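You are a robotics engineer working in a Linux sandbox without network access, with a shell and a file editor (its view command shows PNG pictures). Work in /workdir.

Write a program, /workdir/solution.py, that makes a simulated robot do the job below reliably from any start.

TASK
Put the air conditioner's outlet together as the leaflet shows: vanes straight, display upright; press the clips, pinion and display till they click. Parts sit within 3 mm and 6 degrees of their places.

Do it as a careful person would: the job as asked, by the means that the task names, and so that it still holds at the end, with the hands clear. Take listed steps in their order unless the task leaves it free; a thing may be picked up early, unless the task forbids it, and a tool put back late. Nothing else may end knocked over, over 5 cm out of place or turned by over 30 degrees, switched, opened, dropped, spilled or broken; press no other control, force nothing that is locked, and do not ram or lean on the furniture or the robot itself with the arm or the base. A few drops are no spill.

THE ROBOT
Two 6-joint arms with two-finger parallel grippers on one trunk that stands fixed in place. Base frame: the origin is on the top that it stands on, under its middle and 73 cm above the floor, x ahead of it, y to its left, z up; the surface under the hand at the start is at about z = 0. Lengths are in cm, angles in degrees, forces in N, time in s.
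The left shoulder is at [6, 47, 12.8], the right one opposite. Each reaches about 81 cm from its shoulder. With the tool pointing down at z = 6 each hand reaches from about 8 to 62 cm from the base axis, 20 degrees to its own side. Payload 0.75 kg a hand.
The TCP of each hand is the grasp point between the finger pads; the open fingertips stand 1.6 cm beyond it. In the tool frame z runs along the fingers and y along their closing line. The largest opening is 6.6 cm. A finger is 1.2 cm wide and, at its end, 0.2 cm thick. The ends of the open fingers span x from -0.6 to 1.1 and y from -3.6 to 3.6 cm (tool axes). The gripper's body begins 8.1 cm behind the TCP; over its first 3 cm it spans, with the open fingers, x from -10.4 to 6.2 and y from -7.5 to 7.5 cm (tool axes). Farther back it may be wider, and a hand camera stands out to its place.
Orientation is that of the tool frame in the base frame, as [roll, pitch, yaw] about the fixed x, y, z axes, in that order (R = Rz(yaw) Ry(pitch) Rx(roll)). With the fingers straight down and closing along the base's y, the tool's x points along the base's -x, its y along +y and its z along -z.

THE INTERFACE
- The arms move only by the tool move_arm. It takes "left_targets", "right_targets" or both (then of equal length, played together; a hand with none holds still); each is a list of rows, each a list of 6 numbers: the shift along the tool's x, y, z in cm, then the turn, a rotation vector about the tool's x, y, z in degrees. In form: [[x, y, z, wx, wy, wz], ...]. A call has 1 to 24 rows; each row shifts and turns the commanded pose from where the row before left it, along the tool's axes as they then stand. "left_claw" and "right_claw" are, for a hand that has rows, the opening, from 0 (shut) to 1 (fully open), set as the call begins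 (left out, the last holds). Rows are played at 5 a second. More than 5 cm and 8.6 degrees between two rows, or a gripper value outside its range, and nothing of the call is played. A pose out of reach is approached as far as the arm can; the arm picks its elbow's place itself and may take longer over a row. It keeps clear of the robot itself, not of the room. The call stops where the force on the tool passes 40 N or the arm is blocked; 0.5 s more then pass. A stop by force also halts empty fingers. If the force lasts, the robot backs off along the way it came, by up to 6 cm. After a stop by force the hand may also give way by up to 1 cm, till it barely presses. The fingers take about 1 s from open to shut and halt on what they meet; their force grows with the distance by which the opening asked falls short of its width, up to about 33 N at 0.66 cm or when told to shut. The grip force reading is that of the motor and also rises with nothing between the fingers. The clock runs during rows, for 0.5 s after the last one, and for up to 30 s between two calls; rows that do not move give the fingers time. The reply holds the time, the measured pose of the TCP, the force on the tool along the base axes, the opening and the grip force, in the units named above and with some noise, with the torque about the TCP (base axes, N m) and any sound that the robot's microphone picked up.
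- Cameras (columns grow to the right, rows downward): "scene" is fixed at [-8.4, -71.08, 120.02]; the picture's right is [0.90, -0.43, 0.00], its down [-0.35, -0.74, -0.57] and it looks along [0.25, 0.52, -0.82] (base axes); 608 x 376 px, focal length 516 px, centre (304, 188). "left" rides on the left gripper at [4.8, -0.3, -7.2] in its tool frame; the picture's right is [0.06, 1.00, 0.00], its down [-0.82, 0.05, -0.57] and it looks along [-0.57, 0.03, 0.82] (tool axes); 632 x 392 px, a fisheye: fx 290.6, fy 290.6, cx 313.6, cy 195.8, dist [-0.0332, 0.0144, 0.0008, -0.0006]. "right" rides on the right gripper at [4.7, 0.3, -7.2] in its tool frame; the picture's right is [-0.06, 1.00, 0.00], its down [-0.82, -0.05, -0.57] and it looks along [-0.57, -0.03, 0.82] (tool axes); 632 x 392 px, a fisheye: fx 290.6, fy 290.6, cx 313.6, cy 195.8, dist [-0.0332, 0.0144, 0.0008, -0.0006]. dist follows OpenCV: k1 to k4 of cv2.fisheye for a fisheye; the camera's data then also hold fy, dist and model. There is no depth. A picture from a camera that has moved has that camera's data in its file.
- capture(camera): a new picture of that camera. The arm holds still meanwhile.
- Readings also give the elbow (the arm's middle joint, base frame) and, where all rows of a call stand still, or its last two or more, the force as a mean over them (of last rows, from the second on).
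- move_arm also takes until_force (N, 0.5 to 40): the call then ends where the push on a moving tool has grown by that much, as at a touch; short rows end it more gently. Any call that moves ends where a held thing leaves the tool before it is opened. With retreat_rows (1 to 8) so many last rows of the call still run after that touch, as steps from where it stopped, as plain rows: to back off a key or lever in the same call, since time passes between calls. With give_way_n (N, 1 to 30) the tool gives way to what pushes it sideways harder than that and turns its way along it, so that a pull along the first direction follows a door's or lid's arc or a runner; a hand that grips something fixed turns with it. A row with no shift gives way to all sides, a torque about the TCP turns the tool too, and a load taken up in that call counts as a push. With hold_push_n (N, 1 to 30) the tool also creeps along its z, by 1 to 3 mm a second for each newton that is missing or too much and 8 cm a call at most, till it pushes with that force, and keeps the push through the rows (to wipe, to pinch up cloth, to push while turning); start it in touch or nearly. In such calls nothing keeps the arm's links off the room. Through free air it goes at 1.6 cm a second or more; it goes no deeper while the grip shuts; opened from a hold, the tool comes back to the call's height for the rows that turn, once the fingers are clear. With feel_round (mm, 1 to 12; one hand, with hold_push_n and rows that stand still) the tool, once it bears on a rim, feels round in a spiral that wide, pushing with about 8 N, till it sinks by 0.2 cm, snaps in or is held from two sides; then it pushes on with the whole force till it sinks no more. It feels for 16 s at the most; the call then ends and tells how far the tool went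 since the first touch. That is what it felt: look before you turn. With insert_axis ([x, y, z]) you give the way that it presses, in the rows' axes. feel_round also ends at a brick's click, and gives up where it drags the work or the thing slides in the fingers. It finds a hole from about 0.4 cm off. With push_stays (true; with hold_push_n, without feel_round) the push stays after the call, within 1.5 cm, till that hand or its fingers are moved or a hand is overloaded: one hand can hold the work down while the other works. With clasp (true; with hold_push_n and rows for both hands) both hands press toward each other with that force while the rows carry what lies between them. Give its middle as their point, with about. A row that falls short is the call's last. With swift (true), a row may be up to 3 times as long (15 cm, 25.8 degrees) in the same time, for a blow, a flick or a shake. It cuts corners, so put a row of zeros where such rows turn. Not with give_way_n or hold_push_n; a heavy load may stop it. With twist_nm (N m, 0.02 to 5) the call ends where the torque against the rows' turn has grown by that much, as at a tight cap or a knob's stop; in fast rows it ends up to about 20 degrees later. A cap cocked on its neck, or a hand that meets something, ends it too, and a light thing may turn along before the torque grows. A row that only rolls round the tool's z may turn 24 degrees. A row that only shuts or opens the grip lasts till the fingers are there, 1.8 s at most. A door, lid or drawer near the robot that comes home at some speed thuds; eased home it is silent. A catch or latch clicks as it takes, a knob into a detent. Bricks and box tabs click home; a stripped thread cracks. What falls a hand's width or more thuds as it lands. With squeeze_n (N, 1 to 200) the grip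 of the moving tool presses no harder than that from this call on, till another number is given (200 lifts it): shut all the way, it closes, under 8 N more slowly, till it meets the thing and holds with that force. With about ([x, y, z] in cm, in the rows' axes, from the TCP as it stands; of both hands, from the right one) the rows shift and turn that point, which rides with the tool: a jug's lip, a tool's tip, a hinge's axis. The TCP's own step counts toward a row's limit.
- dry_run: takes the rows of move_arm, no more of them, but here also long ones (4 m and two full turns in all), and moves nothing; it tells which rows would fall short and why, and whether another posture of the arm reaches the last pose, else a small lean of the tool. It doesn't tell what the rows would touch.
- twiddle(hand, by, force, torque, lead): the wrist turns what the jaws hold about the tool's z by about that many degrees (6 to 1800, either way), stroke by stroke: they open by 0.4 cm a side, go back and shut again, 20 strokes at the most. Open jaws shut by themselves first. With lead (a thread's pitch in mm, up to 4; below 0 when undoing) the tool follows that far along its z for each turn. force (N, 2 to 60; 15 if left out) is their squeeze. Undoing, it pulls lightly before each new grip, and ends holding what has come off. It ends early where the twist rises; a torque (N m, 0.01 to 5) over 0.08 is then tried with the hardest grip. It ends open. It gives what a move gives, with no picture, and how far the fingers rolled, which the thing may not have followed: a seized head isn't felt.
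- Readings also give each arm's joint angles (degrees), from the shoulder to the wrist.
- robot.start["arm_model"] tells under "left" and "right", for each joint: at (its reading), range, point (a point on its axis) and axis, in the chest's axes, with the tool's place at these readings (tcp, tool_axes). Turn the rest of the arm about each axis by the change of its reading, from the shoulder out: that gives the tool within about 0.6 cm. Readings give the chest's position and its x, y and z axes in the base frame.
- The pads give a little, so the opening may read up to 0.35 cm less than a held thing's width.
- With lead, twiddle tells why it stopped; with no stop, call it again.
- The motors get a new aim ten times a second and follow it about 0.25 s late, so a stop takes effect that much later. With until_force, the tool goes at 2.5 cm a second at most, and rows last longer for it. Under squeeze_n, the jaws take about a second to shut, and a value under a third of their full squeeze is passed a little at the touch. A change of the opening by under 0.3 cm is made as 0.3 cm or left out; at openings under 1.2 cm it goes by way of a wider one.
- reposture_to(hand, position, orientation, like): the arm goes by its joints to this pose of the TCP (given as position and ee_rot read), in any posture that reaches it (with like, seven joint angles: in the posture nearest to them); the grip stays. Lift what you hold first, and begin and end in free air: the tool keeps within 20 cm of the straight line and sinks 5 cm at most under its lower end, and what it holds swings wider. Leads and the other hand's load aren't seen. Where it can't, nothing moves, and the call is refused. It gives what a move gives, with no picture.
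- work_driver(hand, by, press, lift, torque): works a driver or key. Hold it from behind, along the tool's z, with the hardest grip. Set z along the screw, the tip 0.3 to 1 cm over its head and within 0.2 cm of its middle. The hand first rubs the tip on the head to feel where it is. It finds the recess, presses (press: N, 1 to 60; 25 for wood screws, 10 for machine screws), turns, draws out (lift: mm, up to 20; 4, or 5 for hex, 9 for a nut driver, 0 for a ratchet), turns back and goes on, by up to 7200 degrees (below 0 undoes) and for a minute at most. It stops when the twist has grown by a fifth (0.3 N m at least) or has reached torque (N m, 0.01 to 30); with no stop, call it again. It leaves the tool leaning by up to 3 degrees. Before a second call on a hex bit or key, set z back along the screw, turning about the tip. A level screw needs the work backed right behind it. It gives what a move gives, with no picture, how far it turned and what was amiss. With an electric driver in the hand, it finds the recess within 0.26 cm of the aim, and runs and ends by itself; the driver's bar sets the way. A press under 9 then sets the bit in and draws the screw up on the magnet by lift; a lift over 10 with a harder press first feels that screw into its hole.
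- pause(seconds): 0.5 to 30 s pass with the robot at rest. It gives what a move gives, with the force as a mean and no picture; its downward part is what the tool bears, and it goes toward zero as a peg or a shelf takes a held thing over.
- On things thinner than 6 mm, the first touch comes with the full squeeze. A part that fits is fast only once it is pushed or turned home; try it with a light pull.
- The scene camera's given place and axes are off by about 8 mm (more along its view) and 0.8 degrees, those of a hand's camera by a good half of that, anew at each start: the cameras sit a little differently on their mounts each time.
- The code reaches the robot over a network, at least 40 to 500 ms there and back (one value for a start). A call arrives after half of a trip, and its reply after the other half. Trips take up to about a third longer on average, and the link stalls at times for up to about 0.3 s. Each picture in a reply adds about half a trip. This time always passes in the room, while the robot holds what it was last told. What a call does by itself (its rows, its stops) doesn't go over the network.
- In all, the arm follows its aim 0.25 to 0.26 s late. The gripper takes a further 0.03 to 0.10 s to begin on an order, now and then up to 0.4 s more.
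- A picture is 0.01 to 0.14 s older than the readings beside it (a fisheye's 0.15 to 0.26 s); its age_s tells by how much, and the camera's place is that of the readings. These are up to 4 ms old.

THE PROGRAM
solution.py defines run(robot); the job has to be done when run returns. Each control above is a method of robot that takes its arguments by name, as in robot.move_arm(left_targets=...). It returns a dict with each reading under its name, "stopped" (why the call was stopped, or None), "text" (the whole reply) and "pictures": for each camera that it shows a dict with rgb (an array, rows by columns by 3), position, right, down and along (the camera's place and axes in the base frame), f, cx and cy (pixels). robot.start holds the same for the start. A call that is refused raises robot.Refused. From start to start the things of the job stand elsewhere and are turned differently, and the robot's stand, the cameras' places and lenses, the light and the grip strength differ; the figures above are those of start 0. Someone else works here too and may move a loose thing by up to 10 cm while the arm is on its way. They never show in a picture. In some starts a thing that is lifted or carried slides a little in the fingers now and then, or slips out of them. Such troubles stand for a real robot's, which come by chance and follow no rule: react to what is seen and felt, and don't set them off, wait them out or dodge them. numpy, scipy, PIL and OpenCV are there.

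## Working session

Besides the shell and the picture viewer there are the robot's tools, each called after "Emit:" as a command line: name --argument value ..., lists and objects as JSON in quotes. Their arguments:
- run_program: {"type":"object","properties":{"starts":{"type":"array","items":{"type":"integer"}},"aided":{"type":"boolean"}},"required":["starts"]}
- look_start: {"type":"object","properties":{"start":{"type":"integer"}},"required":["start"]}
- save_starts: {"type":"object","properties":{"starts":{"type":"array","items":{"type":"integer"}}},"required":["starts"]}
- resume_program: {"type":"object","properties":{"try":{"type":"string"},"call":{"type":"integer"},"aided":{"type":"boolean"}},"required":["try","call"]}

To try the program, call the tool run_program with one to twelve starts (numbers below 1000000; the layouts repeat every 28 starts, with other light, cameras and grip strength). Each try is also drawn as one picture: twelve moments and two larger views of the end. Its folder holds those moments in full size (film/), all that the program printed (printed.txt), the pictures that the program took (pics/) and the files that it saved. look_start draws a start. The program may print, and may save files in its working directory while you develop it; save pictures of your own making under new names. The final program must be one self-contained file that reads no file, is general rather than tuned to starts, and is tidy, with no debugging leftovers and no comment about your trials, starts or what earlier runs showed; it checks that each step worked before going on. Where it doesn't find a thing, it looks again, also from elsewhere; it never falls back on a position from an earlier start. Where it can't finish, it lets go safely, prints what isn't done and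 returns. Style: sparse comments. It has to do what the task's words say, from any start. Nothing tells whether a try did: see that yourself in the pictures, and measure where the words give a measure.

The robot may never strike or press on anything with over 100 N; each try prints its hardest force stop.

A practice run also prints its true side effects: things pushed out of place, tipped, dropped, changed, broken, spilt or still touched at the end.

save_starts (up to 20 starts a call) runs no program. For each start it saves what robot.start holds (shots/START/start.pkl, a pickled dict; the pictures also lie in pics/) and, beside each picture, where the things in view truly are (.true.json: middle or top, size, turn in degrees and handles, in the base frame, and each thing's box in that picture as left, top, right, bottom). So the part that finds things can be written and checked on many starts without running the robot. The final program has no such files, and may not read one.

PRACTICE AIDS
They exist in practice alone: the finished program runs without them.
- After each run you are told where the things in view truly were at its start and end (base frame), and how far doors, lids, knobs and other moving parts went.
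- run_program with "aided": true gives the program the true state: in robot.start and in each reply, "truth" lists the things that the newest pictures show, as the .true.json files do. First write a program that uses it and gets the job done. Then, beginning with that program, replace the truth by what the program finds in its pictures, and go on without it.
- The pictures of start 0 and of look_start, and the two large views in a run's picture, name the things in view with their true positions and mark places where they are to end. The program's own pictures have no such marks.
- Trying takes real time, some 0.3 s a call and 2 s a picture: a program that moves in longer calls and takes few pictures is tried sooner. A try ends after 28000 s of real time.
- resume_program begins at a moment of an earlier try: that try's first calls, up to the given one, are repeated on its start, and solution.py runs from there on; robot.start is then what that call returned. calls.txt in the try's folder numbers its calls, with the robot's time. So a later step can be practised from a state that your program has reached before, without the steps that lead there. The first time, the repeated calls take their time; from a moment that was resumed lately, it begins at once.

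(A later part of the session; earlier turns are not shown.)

```bash
cd /workdir && cat src/c_vision.py src/d_find.py
```

```text
# ---------------------------------------------------------------- pictures and edge fitting

class View:
    """A picture with the pose of its camera."""

    def __init__(self, picture, pose):
        self.rgb = np.asarray(picture['rgb'])
        self.focal = np.array([picture['f'], picture['fy']])
        self.centre = np.array([picture['cx'], picture['cy']])
        self.dist = np.array(picture['dist'])
        self.pose = pose
        self.size = np.array(self.rgb.shape[1::-1])
        self.covers = []

    @property
    @lru_cache(2)
    def image(self):
        return cv2.GaussianBlur(self.rgb.astype(np.float32), (0, 0), .6)

    @property
    @lru_cache(2)
    def slopes(self):
        """Colour gradients, relative to the brightness round about."""
        soft = cv2.GaussianBlur(self.image, (0, 0), 1.0)
        level = cv2.GaussianBlur(self.image.mean(2), (0, 0), 2.0)[..., None] + 25
        return [cv2.Sobel(soft, cv2.CV_32F, dx, 1 - dx) / level / 2 for dx in (1, 0)]

    @property
    def eye(self):
        return self.pose[:3, 3]

    def bend(self, t):
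        k, t = self.dist, t * t
        return 1 + t * (k[0] + t * (k[1] + t * (k[2] + t * k[3])))

    def project(self, points):
        back = inv(self.pose)
        x, y, z = back[:3, :3] @ np.reshape(points, (-1, 3)).T + back[:3, 3:]
        r = np.sqrt(x * x + y * y) + 1e-12
        t = np.arctan2(r, z)
        pixels = self.centre[:, None] + self.focal[:, None] * (t * self.bend(t) / r) * (x, y)
        return pixels.T.reshape(*np.shape(points)[:-1], 2)

    def rays(self, pixels):
        p = (np.asarray(pixels, float) - self.centre) / self.focal
        r = np.hypot(p[..., 0], p[..., 1]) + 1e-12
        t = r
        for _ in range(5):
            t = r / self.bend(t)
        return np.concatenate([p * (np.sin(t) / r)[..., None], np.cos(t)[..., None]], -1) @ self.pose[:3, :3].T

    def on_plane(self, pixels, z=0.0):
        d = self.rays(pixels)
        return self.eye + d * ((z - self.eye[2]) / np.minimum(d[..., 2], -1e-3))[..., None]

    def inside(self, pixels, margin=3):
        ok = ((pixels > margin) & (pixels < self.size - 1 - margin)).all(-1)
        return ok & (norm(pixels - self.centre, axis=-1) < self.size[0] / 2 - 8 - margin)

    def sample(self, pixels, image=None):
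        p = pixels.astype(np.float32)
        flat = p.reshape(-1, 2)
        pad = np.zeros((1000 - len(flat) % 1000, 2), np.float32)
        image = self.image if image is None else image
        out = cv2.remap(image, np.vstack([flat, pad]).reshape(-1, 1000, 2), None, cv2.INTER_LINEAR,
                        borderMode=cv2.BORDER_REPLICATE)
        return out.reshape(-1, *image.shape[2:])[:len(flat)].reshape(p.shape[:-1] + image.shape[2:])


def camera_pose(picture):
    T = move(picture['position'])
    T[:3, :3] = Rotation.from_matrix(np.array([picture['right'], picture['down'], picture['along']]).T).as_matrix()
    return T


class Outline:
    """The edges of some bodies that a view should show, with the contrast expected across each."""

    def __init__(self, view, bodies, others=(), limit=2500):
        parts = []
        for k, body in enumerate(bodies):
            s = body.shape
            look = apply(inv(body.pose), view.eye) - s.points
            f1, f2 = (look * s.n1).sum(1) > 0, (look * s.n2).sum(1) > 0
            i = np.flatnonzero(np.where(s.soft, f1 != f2, f1 | f2) & s.outer)
            parts.append((apply(body.pose, s.points[i]), s.tangents[i] @ body.pose[:3, :3].T, np.full(len(i), k), i))
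        points, tangents, owner, index = (np.concatenate(column) for column in zip(*parts))
        pixels = view.project(points)
        along = view.project(points + .01 * tangents) - pixels
        reach = norm(points - view.eye, axis=1)
        keep = np.flatnonzero(view.inside(pixels) & (norm(along, axis=1) * reach > .003 * view.focal[0]))
        keep = keep[::1 + len(keep) // limit]
        points, pixels, reach = points[keep], pixels[keep], reach[keep]
        normals = unit(along[keep])[:, ::-1] * (1, -1)
        scene = [*bodies, *others]
        n = len(keep)
        rays = view.rays(np.vstack([pixels, pixels + 1.2 * normals, pixels - 1.2 * normals]))
        depth, which, colour = cast(view.eye, rays, scene)
        depth, colour = depth.reshape(3, n), colour.reshape(3, n, 3)
        contrast = colour[1] - colour[2]
        step = np.clip(depth[2] - depth[1], -.8, .8)
        plain = norm(contrast, axis=1) < 8
        contrast[plain] = (colour[1] * np.where(abs(step) > .45, .1 * step, 0)[:, None])[plain]
        level = (colour[1] + colour[2]).mean(1) / 2 + 25
        good = (depth[0] > reach - .06) & (norm(contrast, axis=1) > 3) & (depth[1:].min(0) > reach - 1.2)
        covers = [c for c in view.covers if not any(c is b for b in bodies)]
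        if covers:
            wide = view.rays(np.vstack([pixels + 4 * normals, pixels - 4 * normals]))
            far, hit, _ = cast(view.eye, wide, covers)
            good &= ~((hit >= 0) & (far < np.tile(reach, 2) + .3)).reshape(2, n).any(0)
        self.view = view
        self.points, self.normals, self.pixels = points[good], normals[good], pixels[good]
        self.contrast, self.strength = unit(contrast[good]), (norm(contrast, axis=1) / level)[good]
        self.owner, self.index = owner[keep][good], index[keep][good]
        self.weight = np.clip(self.strength / .5, .3, 1)
        self.leeway = 1.2 + bodies[0].shape.rough * view.focal[0] / norm(bodies[0].middle - view.eye)

    def __len__(self):
        return len(self.points)

    def agreement(self, motions, most=200):
        """How well the picture's gradients follow the outline under each of many motions."""
        i = slice(None, None, 1 + len(self) // most)
        moved = self.points[i] @ motions[:, :3, :3].transpose(0, 2, 1) + motions[:, None, :3, 3]
        pixels = self.view.project(moved)
        gx, gy = (dot(self.view.sample(pixels, slope), self.contrast[i]) for slope in self.view.slopes)
        nx, ny = self.normals[i].T
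        across = np.maximum(gx * nx + gy * ny - .7 * abs(gx * ny - gy * nx), 0)
        return across / (across + .05 + .3 * np.minimum(self.strength[i], 1)) @ self.weight[i] / self.weight[i].sum()

    def candidates(self, span):
        """Up to three likely places of each edge along its normal: offsets (px) and qualities."""
        s = np.arange(-span - 1.5, span + 1.51, .5)
        profile = self.view.sample(self.pixels[:, None] + s[:, None] * self.normals[:, None])
        line, light = dot(profile, self.contrast[:, None]), dot(profile, np.ones(3) / 3)
        rise = line[:, 4:] - line[:, :-4]
        level = (light[:, 4:] + light[:, :-4]) / 2 + 25
        a, b, c = rise[:, :-2], rise[:, 1:-1], rise[:, 2:]
        relative = np.maximum(b - 2.5, 0) / level[:, 1:-1]
        quality = relative / (relative + .03 + .2 * np.minimum(self.strength, 1)[:, None]) * ((b >= a) & (b > c))
        offset = s[3:-3] + np.clip(.25 * (a - c) / np.minimum(a - 2 * b + c, -1e-6), -.25, .25)
        best = np.argsort(-quality, axis=1)[:, :3]
        return np.take_along_axis(offset, best, 1), np.take_along_axis(quality, best, 1)

    def match(self, found, shift, sigma):
        """Residuals to the most likely candidates, and their weights."""
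        offset, quality = found
        miss = offset - shift[:, None]
        likely = quality / (1 + (miss / sigma) ** 2) ** 2
        rows, best = np.arange(len(miss)), likely.argmax(1)
        return miss[rows, best], likely[rows, best] * self.weight

    def sensitivity(self, about):
        """Pixels along each normal per cm and per degree of a motion round `about`."""
        g = np.stack([((self.view.project(self.points + .001 * e) - self.pixels) * self.normals).sum(1) / .001
                      for e in (X, Y, Z)], 1)
        return np.hstack([g, np.radians(np.cross(self.points - about, g))])

    def support(self, behind=()):
        """The share of the outline that the picture bears out; the edges of the bodies `behind` count for little."""
        if len(self) < 8:
            return 0.0
        offset, quality = self.candidates(self.leeway + .8)
        weight = self.weight
        if behind:
            one, other = (cast(self.view.eye, self.view.rays(self.pixels + k * self.normals), behind)[2] for k in (-4, 4))
            weight = np.where(norm(one - other, axis=1) > 20, .1 * weight, weight)
        return float((np.minimum(quality / .55, 1) * (abs(offset) < self.leeway)).max(1) @ weight / weight.sum())


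def spread(pose, shift, tilt):
    """Covariance of a motion, from deviations (cm, degrees) along the axes of `pose`."""
    A = np.zeros((6, 6))
    A[:3, :3] = pose[:3, :3] * shift
    A[3:, 3:] = pose[:3, :3] * tilt
    return A @ A.T


def fit(view, bodies, about, cov, others=(), tries=0, spans=(7, 4, 2.5)):
    """The common motion of `bodies`, round `about` with prior `cov`, that lays their edges on the picture's.

    Returns the motion, the share of the outline borne out, and the covariance that is left.
    """
    def outline(v):
        D = nudge(v, about)
        return Outline(view, [Body(b.shape, D @ b.pose) for b in bodies], others)

    def refine(v):
        info = prior
        for span in spans:
            lines = outline(v)
            if len(lines) < 12:
                return 0.0, v, prior
            found, J, step = lines.candidates(span), lines.sensitivity(about + v[:3]), np.zeros(6)
            trust = min(.5, 150 / len(lines)) * (1.2 / lines.leeway) ** 2
            for sigma in np.linspace(span * .6, span * .3, 4):
                miss, w = lines.match(found, J @ step, sigma)
                info = (J.T * w * trust) @ J + prior
                step += np.linalg.solve(info, J.T @ (w * trust * miss) - prior @ (v + step))
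            v = gap(np.eye(4), nudge(step, about + v[:3]) @ nudge(v, about), about)
        return outline(v).support(), v, info

    prior = np.linalg.inv(cov)
    starts = [np.zeros(6)]
    lines = outline(starts[0]) if tries else ()
    if len(lines) >= 12:
        rng = np.random.default_rng(len(lines))
        root, pool = np.linalg.cholesky(cov), np.zeros((1, 6))
        for scale in (1.0, .35, .15):
            pool = np.vstack([pool, np.repeat(pool, 480 // len(pool), 0) + scale * rng.normal(size=(480, 6)) @ root.T])
            score = lines.agreement(nudges(pool, about)) - .002 * ((pool @ prior) * pool).sum(1)
            pool = pool[np.argsort(-score)[:12]]
        starts += list(pool[:3 * tries:3])
    support, v, info = max(map(refine, starts), key=lambda r: r[0] - .002 * r[1] @ prior @ r[1])
    return nudge(v, about), support, np.linalg.inv(info)


# ---------------------------------------------------------------- finding things by colour

def tones(rgb):
    """Redness, blueness and brightness, on a log scale."""
    c = np.log(np.asarray(rgb, np.float32) + 6)
    return np.stack([c[..., 0] - c[..., 1], c[..., 2] - c[..., 1], c[..., 1]], -1)


def likeness(seen, expected):
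    hue = np.sqrt(dot(expected[..., :2], expected))
    off = seen - expected
    along = dot(off[..., :2], expected) / (hue + .05)
    loose = .055 + .08 * hue + .1 * np.clip(4 - expected[..., 2], 0, 1)
    d = (off[..., 0] ** 2 + off[..., 1] ** 2 - .75 * along ** 2) / loose ** 2 + (off[..., 2] / .3) ** 2
    return 1 / (1 + (d / 6) ** 2)


GRID = np.stack(np.meshgrid(np.arange(-6, 66, .5), np.arange(-57, 54, .5), [0]), -1)[:, :, 0]


def rectangle(field, half, yaws):
    """The pose of the rectangle that best covers the positive part of a field over the table."""
    n = int(norm(half) + 4)
    spots = np.stack(np.meshgrid(*[np.arange(-n, n + .1, .5)] * 2, [0]), -1)[:, :, 0]
    best = []
    for yaw in yaws:
        outside = (abs(spots @ turn(Z, yaw)[:3, :2]) - half).max(-1)
        kernel = np.where(outside < 0, 1, -1.0 * (outside < 2.5))
        score = cv2.filter2D(field.astype(np.float32), -1, kernel, borderType=cv2.BORDER_CONSTANT)
        best.append((score.max(), move(GRID.reshape(-1, 3)[score.argmax()]) @ turn(Z, yaw)))
    return max(best, key=lambda b: b[0])[1]


def overhead(finders, colour, height):
    """Over the table: 1 where the pictures show this colour, -1 where they show bare table."""
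    total, count = 0, .01
    for finder in finders:
        pixels = finder.view.project(GRID + height * Z)
        seen = finder.view.sample(pixels, finder.maps)
        weight = finder.view.sample(pixels, finder.weight) * finder.view.inside(pixels)
        total = total + weight * (likeness(seen[..., :3], tones(colour)) * (1 - seen[..., 3]) - seen[..., 3])
        count = count + weight
    return total / count


class Finder:
    """Looks in one view for things that stand out from the table and the housing."""

    def __init__(self, view, tint, housing, known):
        self.view, self.known, self.rng = view, [housing, *known], np.random.default_rng(0)
        self.pixels = np.stack(np.meshgrid(*[np.arange(0., n, 2) for n in view.size]), -1)
        rays = view.rays(self.pixels.reshape(-1, 2))
        depth, which, colour = cast(view.eye, rays, self.known + view.covers)
        spot = (view.eye + rays * depth[:, None]).reshape(*self.pixels.shape[:2], 3)
        which, shade = which.reshape(spot.shape[:2]), tones(colour)[:, 2].reshape(spot.shape[:2])
        seen = tones(view.image) - tint
        coarse = seen[::2, ::2]
        near = view.inside(self.pixels, 4) & (norm(spot - view.eye, axis=-1) < 55) & \
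            (spot[..., :2] > GRID[0, 0, :2] - 2).all(-1) & (spot[..., :2] < GRID[-1, -1, :2] + 2).all(-1)
        table = near & (which < 0) & (coarse[..., 0] - coarse[..., 1] > .2)
        floor = near & (which == 0) & (abs(shade - tones(FLOOR)[2]) < .001)
        levels = np.r_[coarse[table, 2] - tones(TABLE)[2], coarse[floor, 2] - tones(FLOOR)[2], 0]
        seen[..., 2] -= np.median(levels)

        def full(mask):
            return cv2.resize(mask.astype(np.float32), tuple(view.size), interpolation=cv2.INTER_NEAREST)

        def shrunk(mask, n):
            return cv2.erode(mask.astype(np.uint8), np.ones((n, n), np.uint8)) > 0

        red, blue, bright = np.moveaxis(seen - (0, 0, tones(TABLE)[2]), -1, 0)
        d = (np.minimum(red - blue - .3 + .25 * np.clip(bright, 0, .5), 0) / .06) ** 2 + (np.minimum(red + blue + .03, 0) / .04) ** 2 \
            + (np.maximum(bright - .35, 0) / .15) ** 2 + (np.minimum(bright + .6, 0) / .2) ** 2
        usual = 1 / (1 + (d / 4) ** 2)
        if floor.sum() > 50:
            level = np.where(floor, coarse[..., 2], np.median(coarse[floor, 2]))
            level = full(cv2.medianBlur(np.clip(level * 40, 0, 255).astype(np.uint8), 25)) / 40
            d = ((seen[..., 2] - level) / .1) ** 2 + (norm(seen[..., :2] - tones(FLOOR)[:2], axis=-1) / .08) ** 2
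            usual = np.where(full(floor) > 0, 1 / (1 + (d / 4) ** 2), usual)
        self.open = shrunk(near & (which < 0), 3) | shrunk(floor, 3)
        self.ground = np.where(floor, spot[..., 2], 0)
        self.maps = np.dstack([seen, usual]).astype(np.float32)
        self.weight = full(self.open)

    def score(self, shape, poses, most=120):
        """For each pose, the share of the shape's outline that is filled with its colours, less that which is not."""
        points, normals, colours, areas = (a[:most] for a in shape.skin)
        turns = poses[:, :3, :3].transpose(0, 2, 1)
        points, normals = points @ turns + poses[:, None, :3, 3], normals @ turns
        look = self.view.eye - points
        shown = np.maximum(dot(look, normals), 0) * areas / dot(look, look) ** 1.5
        pixels = self.view.project(points)
        seen = self.view.sample(pixels, self.maps)
        like = likeness(seen[..., :3], tones(shaded(colours, normals[..., 2])))
        gain = ((like * (2 - seen[..., 3]) - 1) * shown * self.view.sample(pixels, self.weight)).sum(1)
        return gain / shown.sum(1) ** .5 / shown.sum(1).mean() ** .5

    def patches(self, shape, around, reach):
        """Groups of pixels that have the shape's colours and are unlike their surroundings."""
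        coarse = self.maps[::2, ::2]
        _, _, colours, areas = shape.skin
        kinds = [c for c in np.unique(colours, axis=0) if areas[(colours == c).all(1)].sum() > .1 * areas.sum()]
        like = np.max([likeness(coarse[..., :3], tones(shaded(c, np.array(up)))) for c in kinds for up in (0, 1)], 0)
        mask = (like * (1 - coarse[..., 3]) > .5) & self.open
        if around is not None:
            mask &= norm(self.view.on_plane(self.pixels, around[2]) - around, axis=-1) < reach
        count, labels = cv2.connectedComponents(cv2.dilate(mask.astype(np.uint8), np.ones((2, 2), np.uint8)))
        sizes = np.bincount(labels[mask], minlength=count)
        return [np.argwhere(mask & (labels == k)) for k in np.argsort(-sizes)[:10] if sizes[k] >= 6]

    def guesses(self, shape, stances, patch, n, prop):
        rng, (poses, odds) = self.rng, stances
        v = np.c_[np.zeros((n, 5)), rng.uniform(-180, 180, n)]
        poses = nudges(v, 0 * X) @ poses[rng.choice(len(poses), n, p=odds)]
        if prop:
            lean = np.c_[np.zeros((n, 3)), rng.normal(0, prop, (n, 2)), np.zeros(n)] * (rng.random((n, 1)) < .5)
            poses = nudges(lean, 0 * X) @ poses
        row, column = patch[rng.integers(len(patch), size=n)].T
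        poses[:, 2, 3] = self.ground[row, column] - (poses[:, 2, :3] @ shape.corners.T).min(1)
        points = (poses[:, :3, :3] @ shape.skin[0][rng.integers(len(shape.skin[0]), size=n), :, None])[..., 0]
        poses[:, :2, 3] = (self.view.on_plane(self.pixels[row, column], points[:, 2] + poses[:, 2, 3]) - points)[:, :2]
        return poses

    def climb(self, shape, poses, prop):
        size = np.array([.3, .3, .03 * prop, .3 * prop, .3 * prop, 25 / (1 + shape.radius)]) * (1 + shape.radius / 8)
        for scale in (1.5, 1, .7, .45, .3):
            poses = np.repeat(poses, 100 // len(poses), 0)
            v = self.rng.normal(size=(len(poses), 6)) * size * scale
            v[::10] = 0
            poses = nudges(v, poses[:, :3, :3] @ shape.centre + poses[:, :3, 3]) @ poses
            poses[:, 2, 3] -= np.minimum((poses[:, 2, :3] @ shape.corners.T).min(1) + poses[:, 2, 3], 0)
            scores = self.score(shape, poses)
            poses = poses[np.argsort(-scores)[:5]]
        return poses[0]

    def tally(self, body):
        """How well a body's colours match the picture's, and how much of it is in sight."""
        corners = self.view.project(apply(body.pose, body.shape.corners))
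        (u0, v0), (u1, v1) = corners.min(0), corners.max(0)
        pixels = np.stack(np.meshgrid(np.linspace(u0, u1, 45), np.linspace(v0, v1, 45)), -1).reshape(-1, 2)
        rays = self.view.rays(pixels)
        _, which, colour = cast(self.view.eye, rays, [body])
        pixels, rays, colour = pixels[which == 0], rays[which == 0], colour[which == 0]
        shown = self.view.inside(pixels) & (cast(self.view.eye, rays, [body, *self.known, *self.view.covers])[1] == 0)
        if shown.sum() < 10:
            return 0.0, 0.0
        return likeness(self.view.sample(pixels[shown], self.maps)[:, :3], tones(colour[shown])).mean(), shown.mean()

    def blue_bar(self, pose):
        """How blue the picture is where a display at `pose` has the bar under its digits."""
        seen = self.view.sample(self.view.project(apply(pose, DISPLAY.solids[2].centre + np.outer((-.3, 0, .3), Y))), self.maps)
        return (seen[:, 1] - seen[:, 0]).mean()

    def search(self, shape, stances, prop=0, around=None, reach=0, most=3):
        """Sightings of a shape, the best first."""
        starts = []
        for patch in self.patches(shape, around, reach):
            poses = self.guesses(shape, stances, patch, int(np.clip(4 * len(patch), 150, 800) * (1 + bool(prop))), prop)
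            scores = self.score(shape, poses, 70)
            starts.append((scores.max(), poses[np.argsort(-scores)[:10]]))
        found = []
        for _, poses in sorted(starts, key=lambda s: -s[0])[:most]:
            pose = self.climb(shape, poses, prop)
            if self.score(shape, pose[None], 400)[0] > .03:
                found.append(self.check(shape, pose, prop))
                if found[-1].merit > .25:
                    found[-1] = max(found[-1], self.check(shape, turn(Z, 180, found[-1].middle) @ found[-1].pose, prop))
        return sorted(found, reverse=True)

    def check(self, shape, pose, prop=0, shift=.25, seated=False):
        """Fits a shape near a pose, and says how well the picture bears it out."""
        cov = spread(np.eye(4), [shift, shift, .1 + .05 * prop], [1 + .2 * prop, 1 + .2 * prop, 2 + 15 / shape.radius])
        D, support, _ = fit(self.view, [Body(shape, pose)], apply(pose, shape.centre), cov, self.known, 1 + 3 * (shift > .6), (4, 2.5))
        body = Body(shape, D @ pose)
        if shape is DISPLAY:
            body.pose = max(body.pose, body.pose @ HALF_TURN[0], key=self.blue_bar)
        match, shown = self.tally(body)
        sunk = 0 if seated else min(lowest([body]), clearance([body], self.known[:1]))
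        return Sighting(body, support * match * min(1, shown / .6) * np.clip(1.6 + 2 * sunk, .5, 1), shown)


class Sighting:
    def __init__(self, body, merit, shown):
        self.pose, self.middle, self.merit, self.shown = body.pose, body.middle, merit, shown

    def __lt__(self, other):
        return self.merit < other.merit
```

```bash
cd /workdir && cat src/e_arm.py src/f_bench.py
```

```text
# ---------------------------------------------------------------- one arm

STILL = [0.0] * 6


class Trouble(Exception):
    """A step has failed. `blame` is what it costs to try it the same way again."""

    def __init__(self, text, blame=3):
        super().__init__(text)
        self.blame = blame


class Arm:
    """An arm with soft joints. `pose` is where the tool truly is, as far as the pictures have told."""

    OPEN = 6.6

    def __init__(self, robot, side):
        self.robot, self.side = robot, side
        model = robot.start['arm_model'][side]
        points = np.array(model['point'])
        self.sign = np.sign(model['axis'][0][2])
        self.shoulder = points[1] + robot.start['chest position']
        self.upper, self.fore = norm(points[3] - points[1]), norm(points[5] - points[3])
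        self.hand = norm(model['tcp'] - points[5])
        self.crook = angle(points[3] - points[1], Z) * np.sign(
            np.cross(Z, points[3] - points[1]) @ model['axis'][1]) - model['at'][1]
        self.limits = np.delete(np.array(model['range'], float), 2, 0)
        self.fixes, self.offsets, self.learnt = [], np.zeros(6), None
        self.held, self.grip, self.support, self.tints = None, None, None, []
        self.drags, self.clicks = [6.0], 0
        self.read(robot.start)
        self.aim = self.q + self.slack(self.q).mean(0)
        self.mount = inv(self.chain(self.q)[0]) @ camera_pose(robot.start['pictures'][side])

    # kinematics

    def chain(self, q):
        """The tool's pose for joint angles q, and a point and an axis for each joint."""
        s, c = self.sign, np.radians(self.crook)
        links = [(Z * s, (0, 0, 0)), (Y, (self.upper * np.sin(c), 0, self.upper * np.cos(c))), (Y, (0, 0, 0)),
                 (Z * s, (0, 0, self.fore)), (Y, (0, 0, 0)), (Z * s, (0, 0, self.hand))]
        turns = Rotation.from_rotvec([axis * a for (axis, _), a in zip(links, q)], degrees=True).as_matrix()
        R, p, joints = np.eye(3), self.shoulder, []
        for (axis, link), step in zip(links, turns):
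            joints.append((p, R @ axis))
            R = R @ step
            p = p + R @ link
        T = move(p)
        T[:3, :3] = R
        return T, np.array(joints)

    def solve(self, T):
        """Joint angles for a pose, or for each of a stack of poses."""
        x, y, z = (T[..., :3, 3] - self.hand * T[..., :3, 2] - self.shoulder).T
        r, bearing = np.hypot(x, y), heading((x, y))
        far = np.clip(np.hypot(r, z), 8, self.upper + self.fore - .01)
        lean = np.arctan2(r, z) - np.arccos(np.minimum((self.upper ** 2 + far ** 2 - self.fore ** 2) / (2 * self.upper * far), 1))
        fore = np.degrees(np.arctan2(r - self.upper * np.sin(lean), z - self.upper * np.cos(lean)))
        M = (Rotation.from_euler('ZY', np.transpose([bearing, fore]), degrees=True).inv().as_matrix() @ T[..., :3, :3]).T
        lift = np.degrees(lean) - self.crook
        return np.transpose([self.sign * bearing, lift, fore - lift, self.sign * heading(M[2]),
                             np.degrees(np.arccos(np.clip(M[2, 2], -1, 1))), self.sign * heading((-M[0, 2], M[1, 2]))])

    def jacobian(self, q, about):
        joints = self.chain(q)[1]
        return np.vstack([np.radians(np.cross(joints[:, 1], about - joints[:, 0])).T, joints[:, 1].T])

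    # what the readings miss: joint offsets, sag, a base offset and a smooth remainder

    DEVIATION = np.array([2, 1.2, 1.2, 2.5, 2, 2.5] + [.6] * 4 + [1.2, 1.2, .1] + [.05] * 3 + [.3] * 3)
    REMAINDER = np.diag([.08] * 3 + [.2] * 3) ** 2

    def features(self, q):
        T, joints = self.chain(q + self.offsets)
        J = self.jacobian(q + self.offsets, T[:3, 3])
        lever = np.cross(T[:3, 3] - 11 * T[:3, 2] - joints[1:5, 0], -Z)
        sag = (lever * joints[1:5, 1]).sum(1) / (50, 30, 9, 9)
        return T, np.hstack([J, J[:, 1:5] * sag, np.eye(6)[:, :3], np.kron(np.eye(2), T[:3, :3])]) * self.DEVIATION

    def likeness(self, q):
        return np.exp(-((np.array([fix[0] for fix in self.fixes]) - q) ** 2).sum(1) / (2 * 25 ** 2))

    def learn(self, pose, cov):
        """Takes in that the tool is now at `pose`."""
        noise = cov + np.diag([.012] * 3 + [.04] * 3) ** 2
        apart = [fix for fix in self.fixes if abs(fix[0] - self.q).max() > 2.5]
        self.fixes = apart[:6] + apart[6:][-34:] + [(self.q, pose, noise)]
        self.digest()

    def digest(self):
        for _ in range(2 if len(self.fixes) < 8 else 1):
            if self.learnt:
                self.offsets = self.learnt[3][:6]
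            poses, A = zip(*(self.features(fix[0]) for fix in self.fixes))
            A = np.vstack(A)
            y = np.concatenate([gap(T, fix[1]) for T, fix in zip(poses, self.fixes)])
            y += A[:, :6] @ (self.offsets / self.DEVIATION[:6])
            K = A @ A.T + np.kron([self.likeness(fix[0]) for fix in self.fixes], self.REMAINDER)
            K = np.linalg.inv(K + block_diag(*[fix[2] for fix in self.fixes]))
            self.learnt = A, K, K @ y, A.T @ K @ y * self.DEVIATION
        self.pose = self.predict(self.q)

    def predict(self, q, doubt=False):
        T, a = self.features(q)
        cov = a @ a.T + self.REMAINDER
        if self.learnt:
            A, K, weights, _ = self.learnt
            k = a @ A.T + np.kron(self.likeness(q), self.REMAINDER)
            T = nudge(k @ weights - a[:, :6] @ (self.offsets / self.DEVIATION[:6]), T[:3, 3]) @ T
            cov = cov - k @ K @ k.T
        return cov if doubt else T

    def joints_for(self, T):
        q = self.solve(T) - self.offsets
        for _ in range(2):
            q = self.solve(T @ inv(self.predict(q)) @ self.chain(q)[0])
        return q

    def in_range(self, q, margin=0):
        lo = np.maximum(self.limits[:, 0] + 5, (-180, -180, 30, -110, 18, -180))
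        hi = np.minimum(self.limits[:, 1] - 5, (180, 180, 165, 110, 180, 180))
        return ((q > lo + margin) & (q < hi - margin)).all(-1)

    def strain(self, poses, opening):
        """How awkward it is to come down to each of these poses."""
        q, above = (self.solve(move(rise * Z) @ poses) - self.offsets for rise in (0, 5))
        reach, leeway = norm(poses[:, :2, 3] - self.shoulder[:2], axis=1), self.leeway(poses, opening)
        cost = (q[:, 5] / 110) ** 2 + (q[:, 3] / 60) ** 2 + np.maximum(abs(q[:, 2] - 97) - 37, 0) / 6 + (reach / 58) ** 4
        cost += 5 * np.maximum(1.3 - leeway, 0) ** 2
        return np.where(self.in_range(q, 4) & self.in_range(above, 4) & (leeway > -1.2), cost, np.inf)

    def leeway(self, poses, opening):
        """About how far the hand is from the zone round its base that the robot does not let it enter."""
        gaps = []
        for (z, radius, moves), side in product(((0, 12.1, 1), (-6.5, 14.9, 1), (-14.6, 19, 0)), (-1, 1)):
            y = side * (.3 + moves * np.asarray(opening)[..., None] / 2)
            p = poses[..., :3, 3] + z * poses[..., :3, 2] + y * poses[..., :3, 1] - (*self.shoulder[:2], 4.1)
            gaps.append(norm(np.maximum(p, (-np.inf, -np.inf, 0)), axis=-1) - radius)
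        return np.min(gaps, 0)

    def outward(self, T):
        return unit((T[:3, 3] - self.shoulder) * (1, 1, 0))

    def bearing(self, point):
        return heading(point[:2] - self.shoulder[:2])

    # moving

    def read(self, reply):
        self.reply = reply
        heard = ' '.join(line for line in reply.get('text', '').splitlines() if line.startswith('heard'))
        self.clicks += 'snap' in heard or 'click' in heard
        T = move(reply[self.side + '_position'])
        T[:3, :3] = Rotation.from_euler('xyz', reply[self.side + '_ee_rot'], degrees=True).as_matrix()
        q = np.delete(np.array(reply[self.side + '_joint angles'], float), 2)
        F = self.chain(q)[0]
        scale = np.repeat([.01, .06], 3)
        J = self.jacobian(q, F[:3, 3]) / scale[:, None]
        self.q = q + np.linalg.solve(J.T @ J + np.eye(6) / .06 ** 2, J.T @ (gap(F, T) / scale))
        self.pose = self.predict(self.q)
        self.width = reply[self.side + '_gripper_width']
        self.force = np.array(reply.get(self.side + '_mean force', reply[self.side + '_ft_force']), float)
        self.moment = np.array(reply[self.side + '_moment'], float)

    def slack(self, q):
        """How far each joint's aim lies from it while its angle shrinks, and while it grows."""
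        reach = self.upper * np.sin(np.radians(q[1] + self.crook)) + self.fore * np.sin(np.radians(q[1] + q[2]))
        return np.array([[-.08, -.038 * reach, -.66, -.08, -.1, -.05], [.08, -.007 * reach, 0, .08, .1, .05]])

    def rows(self, poses, pace=1.0):
        rows = []
        for A, B in zip(poses, poses[1:]):
            D = inv(A) @ B
            n = int(max(norm(D[:3, 3]) / 4.9, norm(rotvec(D)) / 8.5) / pace) + 1
            for i in range(n):
                shift = turn(rotvec(D), -i / n)[:3, :3] @ D[:3, 3] / n
                rows.append([float(v) for v in (*shift, *rotvec(D) / n)])
        return rows

    def send(self, rows, aim, free=True, **options):
        """Plays rows that end at the joint aims `aim`. Returns why they stopped, if they did."""
        for i in range(0, len(rows), 24):
            self.read(self.robot.move_arm(**{self.side + '_targets': rows[i:i + 24]}, **options))
            if self.reply['stopped']:
                self.aim = self.q
                return self.reply['stopped']
        self.aim = self.q + np.clip(aim - self.q, *self.slack(self.q) + [[-.3], [.3]]) if free else aim

    def play(self, path, pace=1.0, **options):
        """Follows a list of joint angles, taking up each joint's slack."""
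        aims, last = [self.aim], self.q
        lag = np.clip(self.aim - self.q, *self.slack(self.q))
        for q in path:
            lag = np.clip(lag + 8 * (q - last), *self.slack(q))
            aims.append(q + lag)
            last = q
        return self.send(self.rows([self.chain(q)[0] for q in aims], pace) + [STILL], aims[-1], **options)

    def line(self, T, step=1.0, start=None):
        """Joint angles along the straight way to T."""
        start = self.pose if start is None else start
        v = gap(start, T)
        n = int(max(norm(v[:3]) / step, norm(v[3:]) / (3 * step))) + 1
        return [self.joints_for(nudge(v * (i + 1) / n, start[:3, 3]) @ start) for i in range(n)]

    def shift(self, v, about, free=False):
        """Moves the aim, wherever it is, by the six numbers v."""
        aim = self.aim + self.joints_for(nudge(np.array(v, float), about) @ self.pose) - self.joints_for(self.pose)
        return self.send(self.rows([self.chain(q)[0] for q in (self.aim, aim)]) + [STILL] * 2, aim, free)

    @property
    def empty(self):
        return self.width < .06

    @property
    def burden(self):
        """The upward force on the tool that would account for the shoulder's torque."""
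        origin, axis = self.chain(self.q)[1][1]
        lever = np.cross(axis, self.pose[:3, 3] - origin)
        return (lever @ self.force + 100 * axis @ self.moment) / lever[2]

    @property
    def push(self):
        return self.burden - np.percentile(self.drags[-60:], 70)

    def steer(self, T, point=PAD, step=.2, gain=.7, push=None):
        """Goes up or down to T in short steps, which the joints follow closely, each correcting the course.

        With `push` it ends where it is held back by that force. Returns the height that is left.
        """
        def miss():
            return gap(self.pose, T, apply(self.pose, point))

        way = np.sign(miss()[2])
        for _ in range(int(abs(miss()[2]) / step) + 10):
            v, before = miss(), self.q
            if way * v[2] < .04 or self.push > (push or 15):
                break
            if self.shift(np.r_[gain * v[:2], way * min(step, way * v[2] + .05), gain * v[3:]], apply(self.pose, point), not push):
                break
            if not push and ((self.q - before)[1:3] > (.15, .05)).all():
                self.drags.append(self.burden)
        return -miss()[2]

    def relax(self):
        """Takes back the push on what the tool stands on."""
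        for _ in range(4):
            if self.push > 1:
                self.shift([0, 0, (self.push + 2) / 25, 0, 0, 0], self.pose[:3, 3])

    def press(self, force, floor):
        """Pushes down ever harder, up to `force` and no lower than `floor`. Says whether something clicked."""
        heard = self.clicks
        for _ in range(24):
            if self.clicks > heard or self.force[2] > force or self.pose[2, 3] < floor[2, 3]:
                break
            if self.shift([0, 0, -.12, 0, 0, 0], self.pose[:3, 3]):
                break
        return self.clicks > heard

    def rise(self, height):
        self.relax()
        return self.play(self.line(move(height * Z) @ self.pose, .5))

    def set_fingers(self, opening, squeeze=200):
        rows = [STILL] * int(3 + abs(opening - self.width) / 1.2)
        claw = float(np.clip(opening / self.OPEN, 0, 1))
        self.send(rows, self.aim, False, squeeze_n=squeeze, **{self.side + '_claw': claw})

    def capture(self):
        self.read(self.robot.pause(seconds=.5))
        return View(self.robot.capture(camera=self.side)['pictures'][self.side], self.pose @ self.mount)


# ---------------------------------------------------------------- the bench: moving about and looking

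def facing(yaw, lean=0.0):
    """Fingers down, then tipped by `lean` toward the heading `yaw`; the camera rides on the near side."""
    return turn(Z, yaw) @ turn(Y, 180 - lean)


def hand(pose, opening):
    return [Body(fingers_shape(round(opening, 2)), pose), Body(PALM, pose)]


class Bench:
    def __init__(self, robot):
        self.robot = robot
        self.left, self.right = self.arms = Arm(robot, 'left'), Arm(robot, 'right')
        self.housing = None
        self.fixtures = [Body(POLE, np.eye(4))] + [Body(ARM_BASE, move(*arm.shoulder[:2], 0)) for arm in self.arms]
        self.leaflet = Body(LEAFLET, move(42, 0, 0))
        self.parts = [Part(kind) for kind in [VANES] * 8 + [BARS, BARS, FLAPS, CLIPS, CLIPS, MOTORS, PINIONS, DISPLAYS]]
        self.tray, self.mishaps = None, []

    def things(self, but=None):
        held = [arm.held for arm in self.arms]
        parts = [p for p in self.parts if p.pose is not None and p is not but and p not in held]
        return [*filter(None, [self.housing]), *parts, *self.fixtures, self.leaflet]

    def load(self, arm, pose=None):
        pose = arm.pose if pose is None else pose
        return [Body(arm.held.shape, pose @ arm.grip)] if arm.held else []

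    def room(self, arm, pose, opening=None):
        """How far the hand at `pose`, and what it holds, stay from everything else."""
        ours = hand(pose, round(arm.width if opening is None else opening)) + self.load(arm, pose)
        return min(lowest(ours), clearance(ours, self.things(), 3.0))

    def reaches(self, arm, pose):
        q = arm.joints_for(pose)
        return arm.in_range(q) and norm(arm.predict(q)[:3, 3] - pose[:3, 3]) < .2

    def swing(self, arm, A, B):
        """Joint angles for a way round the arm's own base, from pose A to pose B."""
        def polar(T):
            q = arm.joints_for(T)
            wrist = arm.chain(q)[1][4, 0] - arm.shoulder
            return np.r_[q[0], norm(wrist[:2]), wrist[2], q[3:]], q

        (a, qa), (b, qb) = polar(A), polar(B)
        n = int(max(abs(qa - qb).max() / 7, norm(A[:3, 3] - B[:3, 3]) / 3)) + 2
        path = []
        for t in (1 - np.cos(np.linspace(0, np.pi, n + 1)[1:])) / 4 + np.linspace(0, .5, n + 1)[1:]:
            p = a + t * (b - a)
            q = arm.solve(move(arm.shoulder + (p[1], 0, p[2] - arm.hand)) @ facing(0))
            path.append(np.r_[p[0], q[1:3], p[3:]])
        return path

    def routes(self, arm, goal):
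        def raised(T, height):
            low = lowest(hand(T, round(arm.width)) + self.load(arm, T))
            return move(0, 0, max(height - low, 0)) @ T

        def drawn(T, reach):
            now = norm(T[:2, 3] - arm.shoulder[:2])
            return move(arm.outward(T) * (np.clip(now, 0 if reach > 90 else 23, reach) - now)) @ T

        yield self.swing(arm, arm.pose, goal)
        for reach in (99, 42, 30):
            for height in (5.5, 9.5, 13):
                A, B = raised(arm.pose, height), raised(goal, height)
                stops = [A, drawn(A, reach), drawn(B, reach), B]
                legs = [self.swing(arm, a, b) for a, b in zip(stops, stops[1:]) if norm(a - b) > .01]
                yield arm.line(A, 2) + sum(legs, []) + arm.line(goal, 1.5, B)

    def route(self, arm, goal):
        """The first way to `goal` that keeps clear of things and of the robot."""
        ends = [(T[:3, 3], self.room(arm, T)) for T in (arm.pose, goal)]

        def clear(q, share):
            T = arm.predict(q)
            wanted = min([2.5] + [room - .15 + .4 * norm(T[:2, 3] - p[:2]) for p, room in ends])
            return q[4] > 8 and self.room(arm, T) >= min(wanted, share * wanted)

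        for share in (1, .5):
            for path in self.routes(arm, goal):
                if all(clear(q, share) for q in path) and self.allowed(arm, path):
                    return [a + t * (b - a) for a, b in zip([arm.q, *path], path) for t in np.arange(share, 1.1, share)]

    def follow(self, arm, path):
        if path is None:
            raise Trouble('the %s arm has no free way' % arm.side, 20)
        if arm.play(path):
            raise Trouble('the %s arm was stopped on its way' % arm.side)

    def travel(self, arm, goal):
        self.park(self.arms[arm is self.left])
        self.follow(arm, self.route(arm, goal))

    def check_descent(self, arm, goal):
        if not self.allowed(arm, arm.line(move(1.5 * Z) @ goal, 2) + [arm.joints_for(move(-.8 * Z) @ goal)]):
            raise Trouble('the %s arm would meet the robot' % arm.side, 20)

    def allowed(self, arm, path):
        poses = [arm.chain(q)[0] for q in [arm.q, *path[:-1][::-(1 + len(path) // 20)][::-1], path[-1]]]
        rows = [[float(v) for v in (*D[:3, 3], *rotvec(D))] for D in (inv(A) @ B for A, B in zip(poses, poses[1:]))]
        return "robot's body" not in self.robot.dry_run(**{arm.side + '_targets': rows})['text']

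    def rest(self, arm):
        return move(arm.shoulder + (24, 0, 5)) @ facing(0)

    def park(self, arm):
        if norm(arm.pose[:3, 3] - self.rest(arm)[:3, 3]) > 6:
            self.follow(arm, self.route(arm, self.rest(arm)))

    def overlook(self, arm, point, distance, yaw=None, lean=0):
        """Brings the hand to where its camera has `point` in plain view."""
        self.park(self.arms[arm is self.left])
        radial, attempts = arm.bearing(point), 0
        yaw = radial if yaw is None else yaw
        for extra, swerve in product((0, 10, 20, 30, 40), (0, 30, -30, 60, -60, 90, -90)):
            T = turn(apply(turn(Z, radial), Y), -extra) @ facing(yaw + swerve, lean)
            T = move(point - apply(T, arm.mount[:3, 3] + distance * unit((-.25, 0, 1)))) @ T
            if attempts < 8 and self.reaches(arm, T) and self.room(arm, T) > 1.5:
                attempts += 1
                path = self.route(arm, T)
                if path:
                    return self.follow(arm, path)
        raise Trouble('the %s camera cannot be brought over (%.0f, %.0f)' % (arm.side, *point[:2]))

    def look(self, arm):
        """A picture from the hand. Where the housing shows in it, the arm learns where it truly is."""
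        view = arm.capture()
        view.covers = hand(arm.pose, arm.width)[:1] + self.load(arm)
        if self.housing is None:
            return view
        others = [b for b in self.things() if b is not self.housing]
        if len(Outline(view, [self.housing], others)) > 150:
            cov = arm.predict(arm.q, doubt=True) + np.diag([.06] * 3 + [.2] * 3) ** 2
            unsure = np.trace(cov[:3, :3]) > .25 ** 2
            D, support, left = fit(view, [self.housing], arm.pose[:3, 3], cov, others, tries=4 * unsure)
            if support > (.62 if unsure else .52):
                arm.learn(inv(D) @ arm.pose, left)
                view.pose = arm.pose @ arm.mount
                view.covers = hand(arm.pose, arm.width)[:1] + self.load(arm)
                if len(arm.tints) < 6:
                    arm.tints.append(self.tint(view))
        return view

    def tint(self, view):
        """The camera's colour cast, from how it shows the housing."""
        points = apply(self.housing.pose, HOUSING.skin[0][HOUSING.skin[1][:, 2] > .9])
        pixels = view.project(points)
        _, which, colour = cast(view.eye, unit(points - view.eye), self.things() + view.covers)
        shown = view.inside(pixels) & (which == 0)
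        return np.median(tones(view.sample(pixels[shown])) - tones(colour[shown]), 0) * (1, 1, 0)

    # calibration

    def fit_mount(self, arm):
        """Finds the camera's true place on the hand from the outline of the fingers at several openings."""
        def explain(shots):
            mount, cov, supports = arm.mount, spread(np.eye(4), .45, .35), []
            for view, fingers in shots:
                view.pose = arm.pose @ mount
                D, support, left = fit(view, [Body(fingers, arm.pose)], view.eye, cov, tries=0 if supports else 4)
                mount, cov = inv(arm.pose) @ inv(D) @ view.pose, left + spread(np.eye(4), .01, .02)
                supports.append(support)
            return np.mean(supports), mount

        for least in (.87, .8, .7):
            shots = []
            for opening in (4, 2, .6, arm.OPEN):
                arm.set_fingers(opening)
                shots.append((arm.capture(), fingers_shape(round(arm.width, 2))))
            support, mount = max((explain(shots[i:] + shots[:i]) for i in range(4)), key=lambda r: r[0])
            if support > least:
                arm.mount = mount
                return
            self.travel(arm, turn(Z, -20 * arm.sign, arm.shoulder) @ arm.pose)
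        raise Trouble('the %s camera could not be calibrated' % arm.side)

    def spot_housing(self, view):
        """The likeliest pose of the housing: the patch of its size that is least like the table."""
        points = GRID + Z
        pixels = view.project(points)
        colour = view.sample(pixels)
        hidden = cast(view.eye, unit(points.reshape(-1, 3) - view.eye), view.covers)[1].reshape(GRID.shape[:2]) >= 0
        warmth = (colour[..., 0] - colour[..., 2]) / (colour[..., 0] + colour[..., 2] + 10)
        seen = view.inside(pixels) & ~hidden & (colour.mean(-1) > 45) & (abs(GRID - (25, 0, 0)) < (25, 40, 1)).all(-1)
        cold, warm = np.percentile(warmth[seen], (8, 70))
        return rectangle(np.clip((cold + warm - 2 * warmth) / (warm - cold), -1, 1) * seen, (6.42, 20.2), range(-20, 21, 2))

    def find_housing(self, arm):
        for y, yaw, distance in ((0, 20, 32), (6, 35, 30), (-3, 5, 34), (3, 50, 28)):
            self.overlook(arm, np.array([24, -arm.sign * y, 0]), distance, arm.sign * yaw)
            view = arm.capture()
            view.covers = hand(arm.pose, arm.width)[:1]
            guess = self.spot_housing(view)
            D, support, left = fit(view, [Body(HOUSING, guess)], guess[:3, 3], spread(np.eye(4), [.8, .8, 1.2], [3, 3, 2]), tries=6)
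            if support > .65:
                seen = D @ guess
                if self.housing is None:
                    self.housing = Body(HOUSING, move(*seen[:2, 3], 0) @ turn(Z, heading(seen[:3, 0])))
                arm.learn(self.housing.pose @ inv(seen) @ arm.pose, spread(np.eye(4), .15, .3))
                return
        raise Trouble('the housing was not found')

    def calibrate(self, arm):
        self.fit_mount(arm)
        self.find_housing(arm)
        stations = [(8, 26, 20, 0), (16, 22, 70, 0), (16, 20, -20, 0), (12, 24, 40, 30), (5, 18, 110, 0), (0, 18, 60, 25),
                    (18, 18, 20, -20), (10, 17, 0, 0)]
        for y, distance, yaw, lean in stations:
            with suppress(Trouble):
                self.overlook(arm, apply(self.housing.pose, (0, -arm.sign * y, 0)), distance, arm.sign * yaw, lean)
                self.look(arm)
        if len(arm.fixes) < 4:
            raise Trouble('the %s arm could not be calibrated' % arm.side)

    def settle_frame(self):
        """Shifts all that is known so that the arms' bases stand where the robot says they do."""
        a, b = (arm.shoulder + arm.learnt[3][10:13] for arm in self.arms)
        told = (self.left.shoulder + self.right.shoulder) / 2
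        W = move(*told[:2], 0) @ turn(Z, 90 - heading(a - b)) @ move(*-(a + b)[:2] / 2, 0)
        self.housing.pose = W @ self.housing.pose
        for arm in self.arms:
            arm.fixes = [(q, W @ pose, noise) for q, pose, noise in arm.fixes]
            arm.digest()
```

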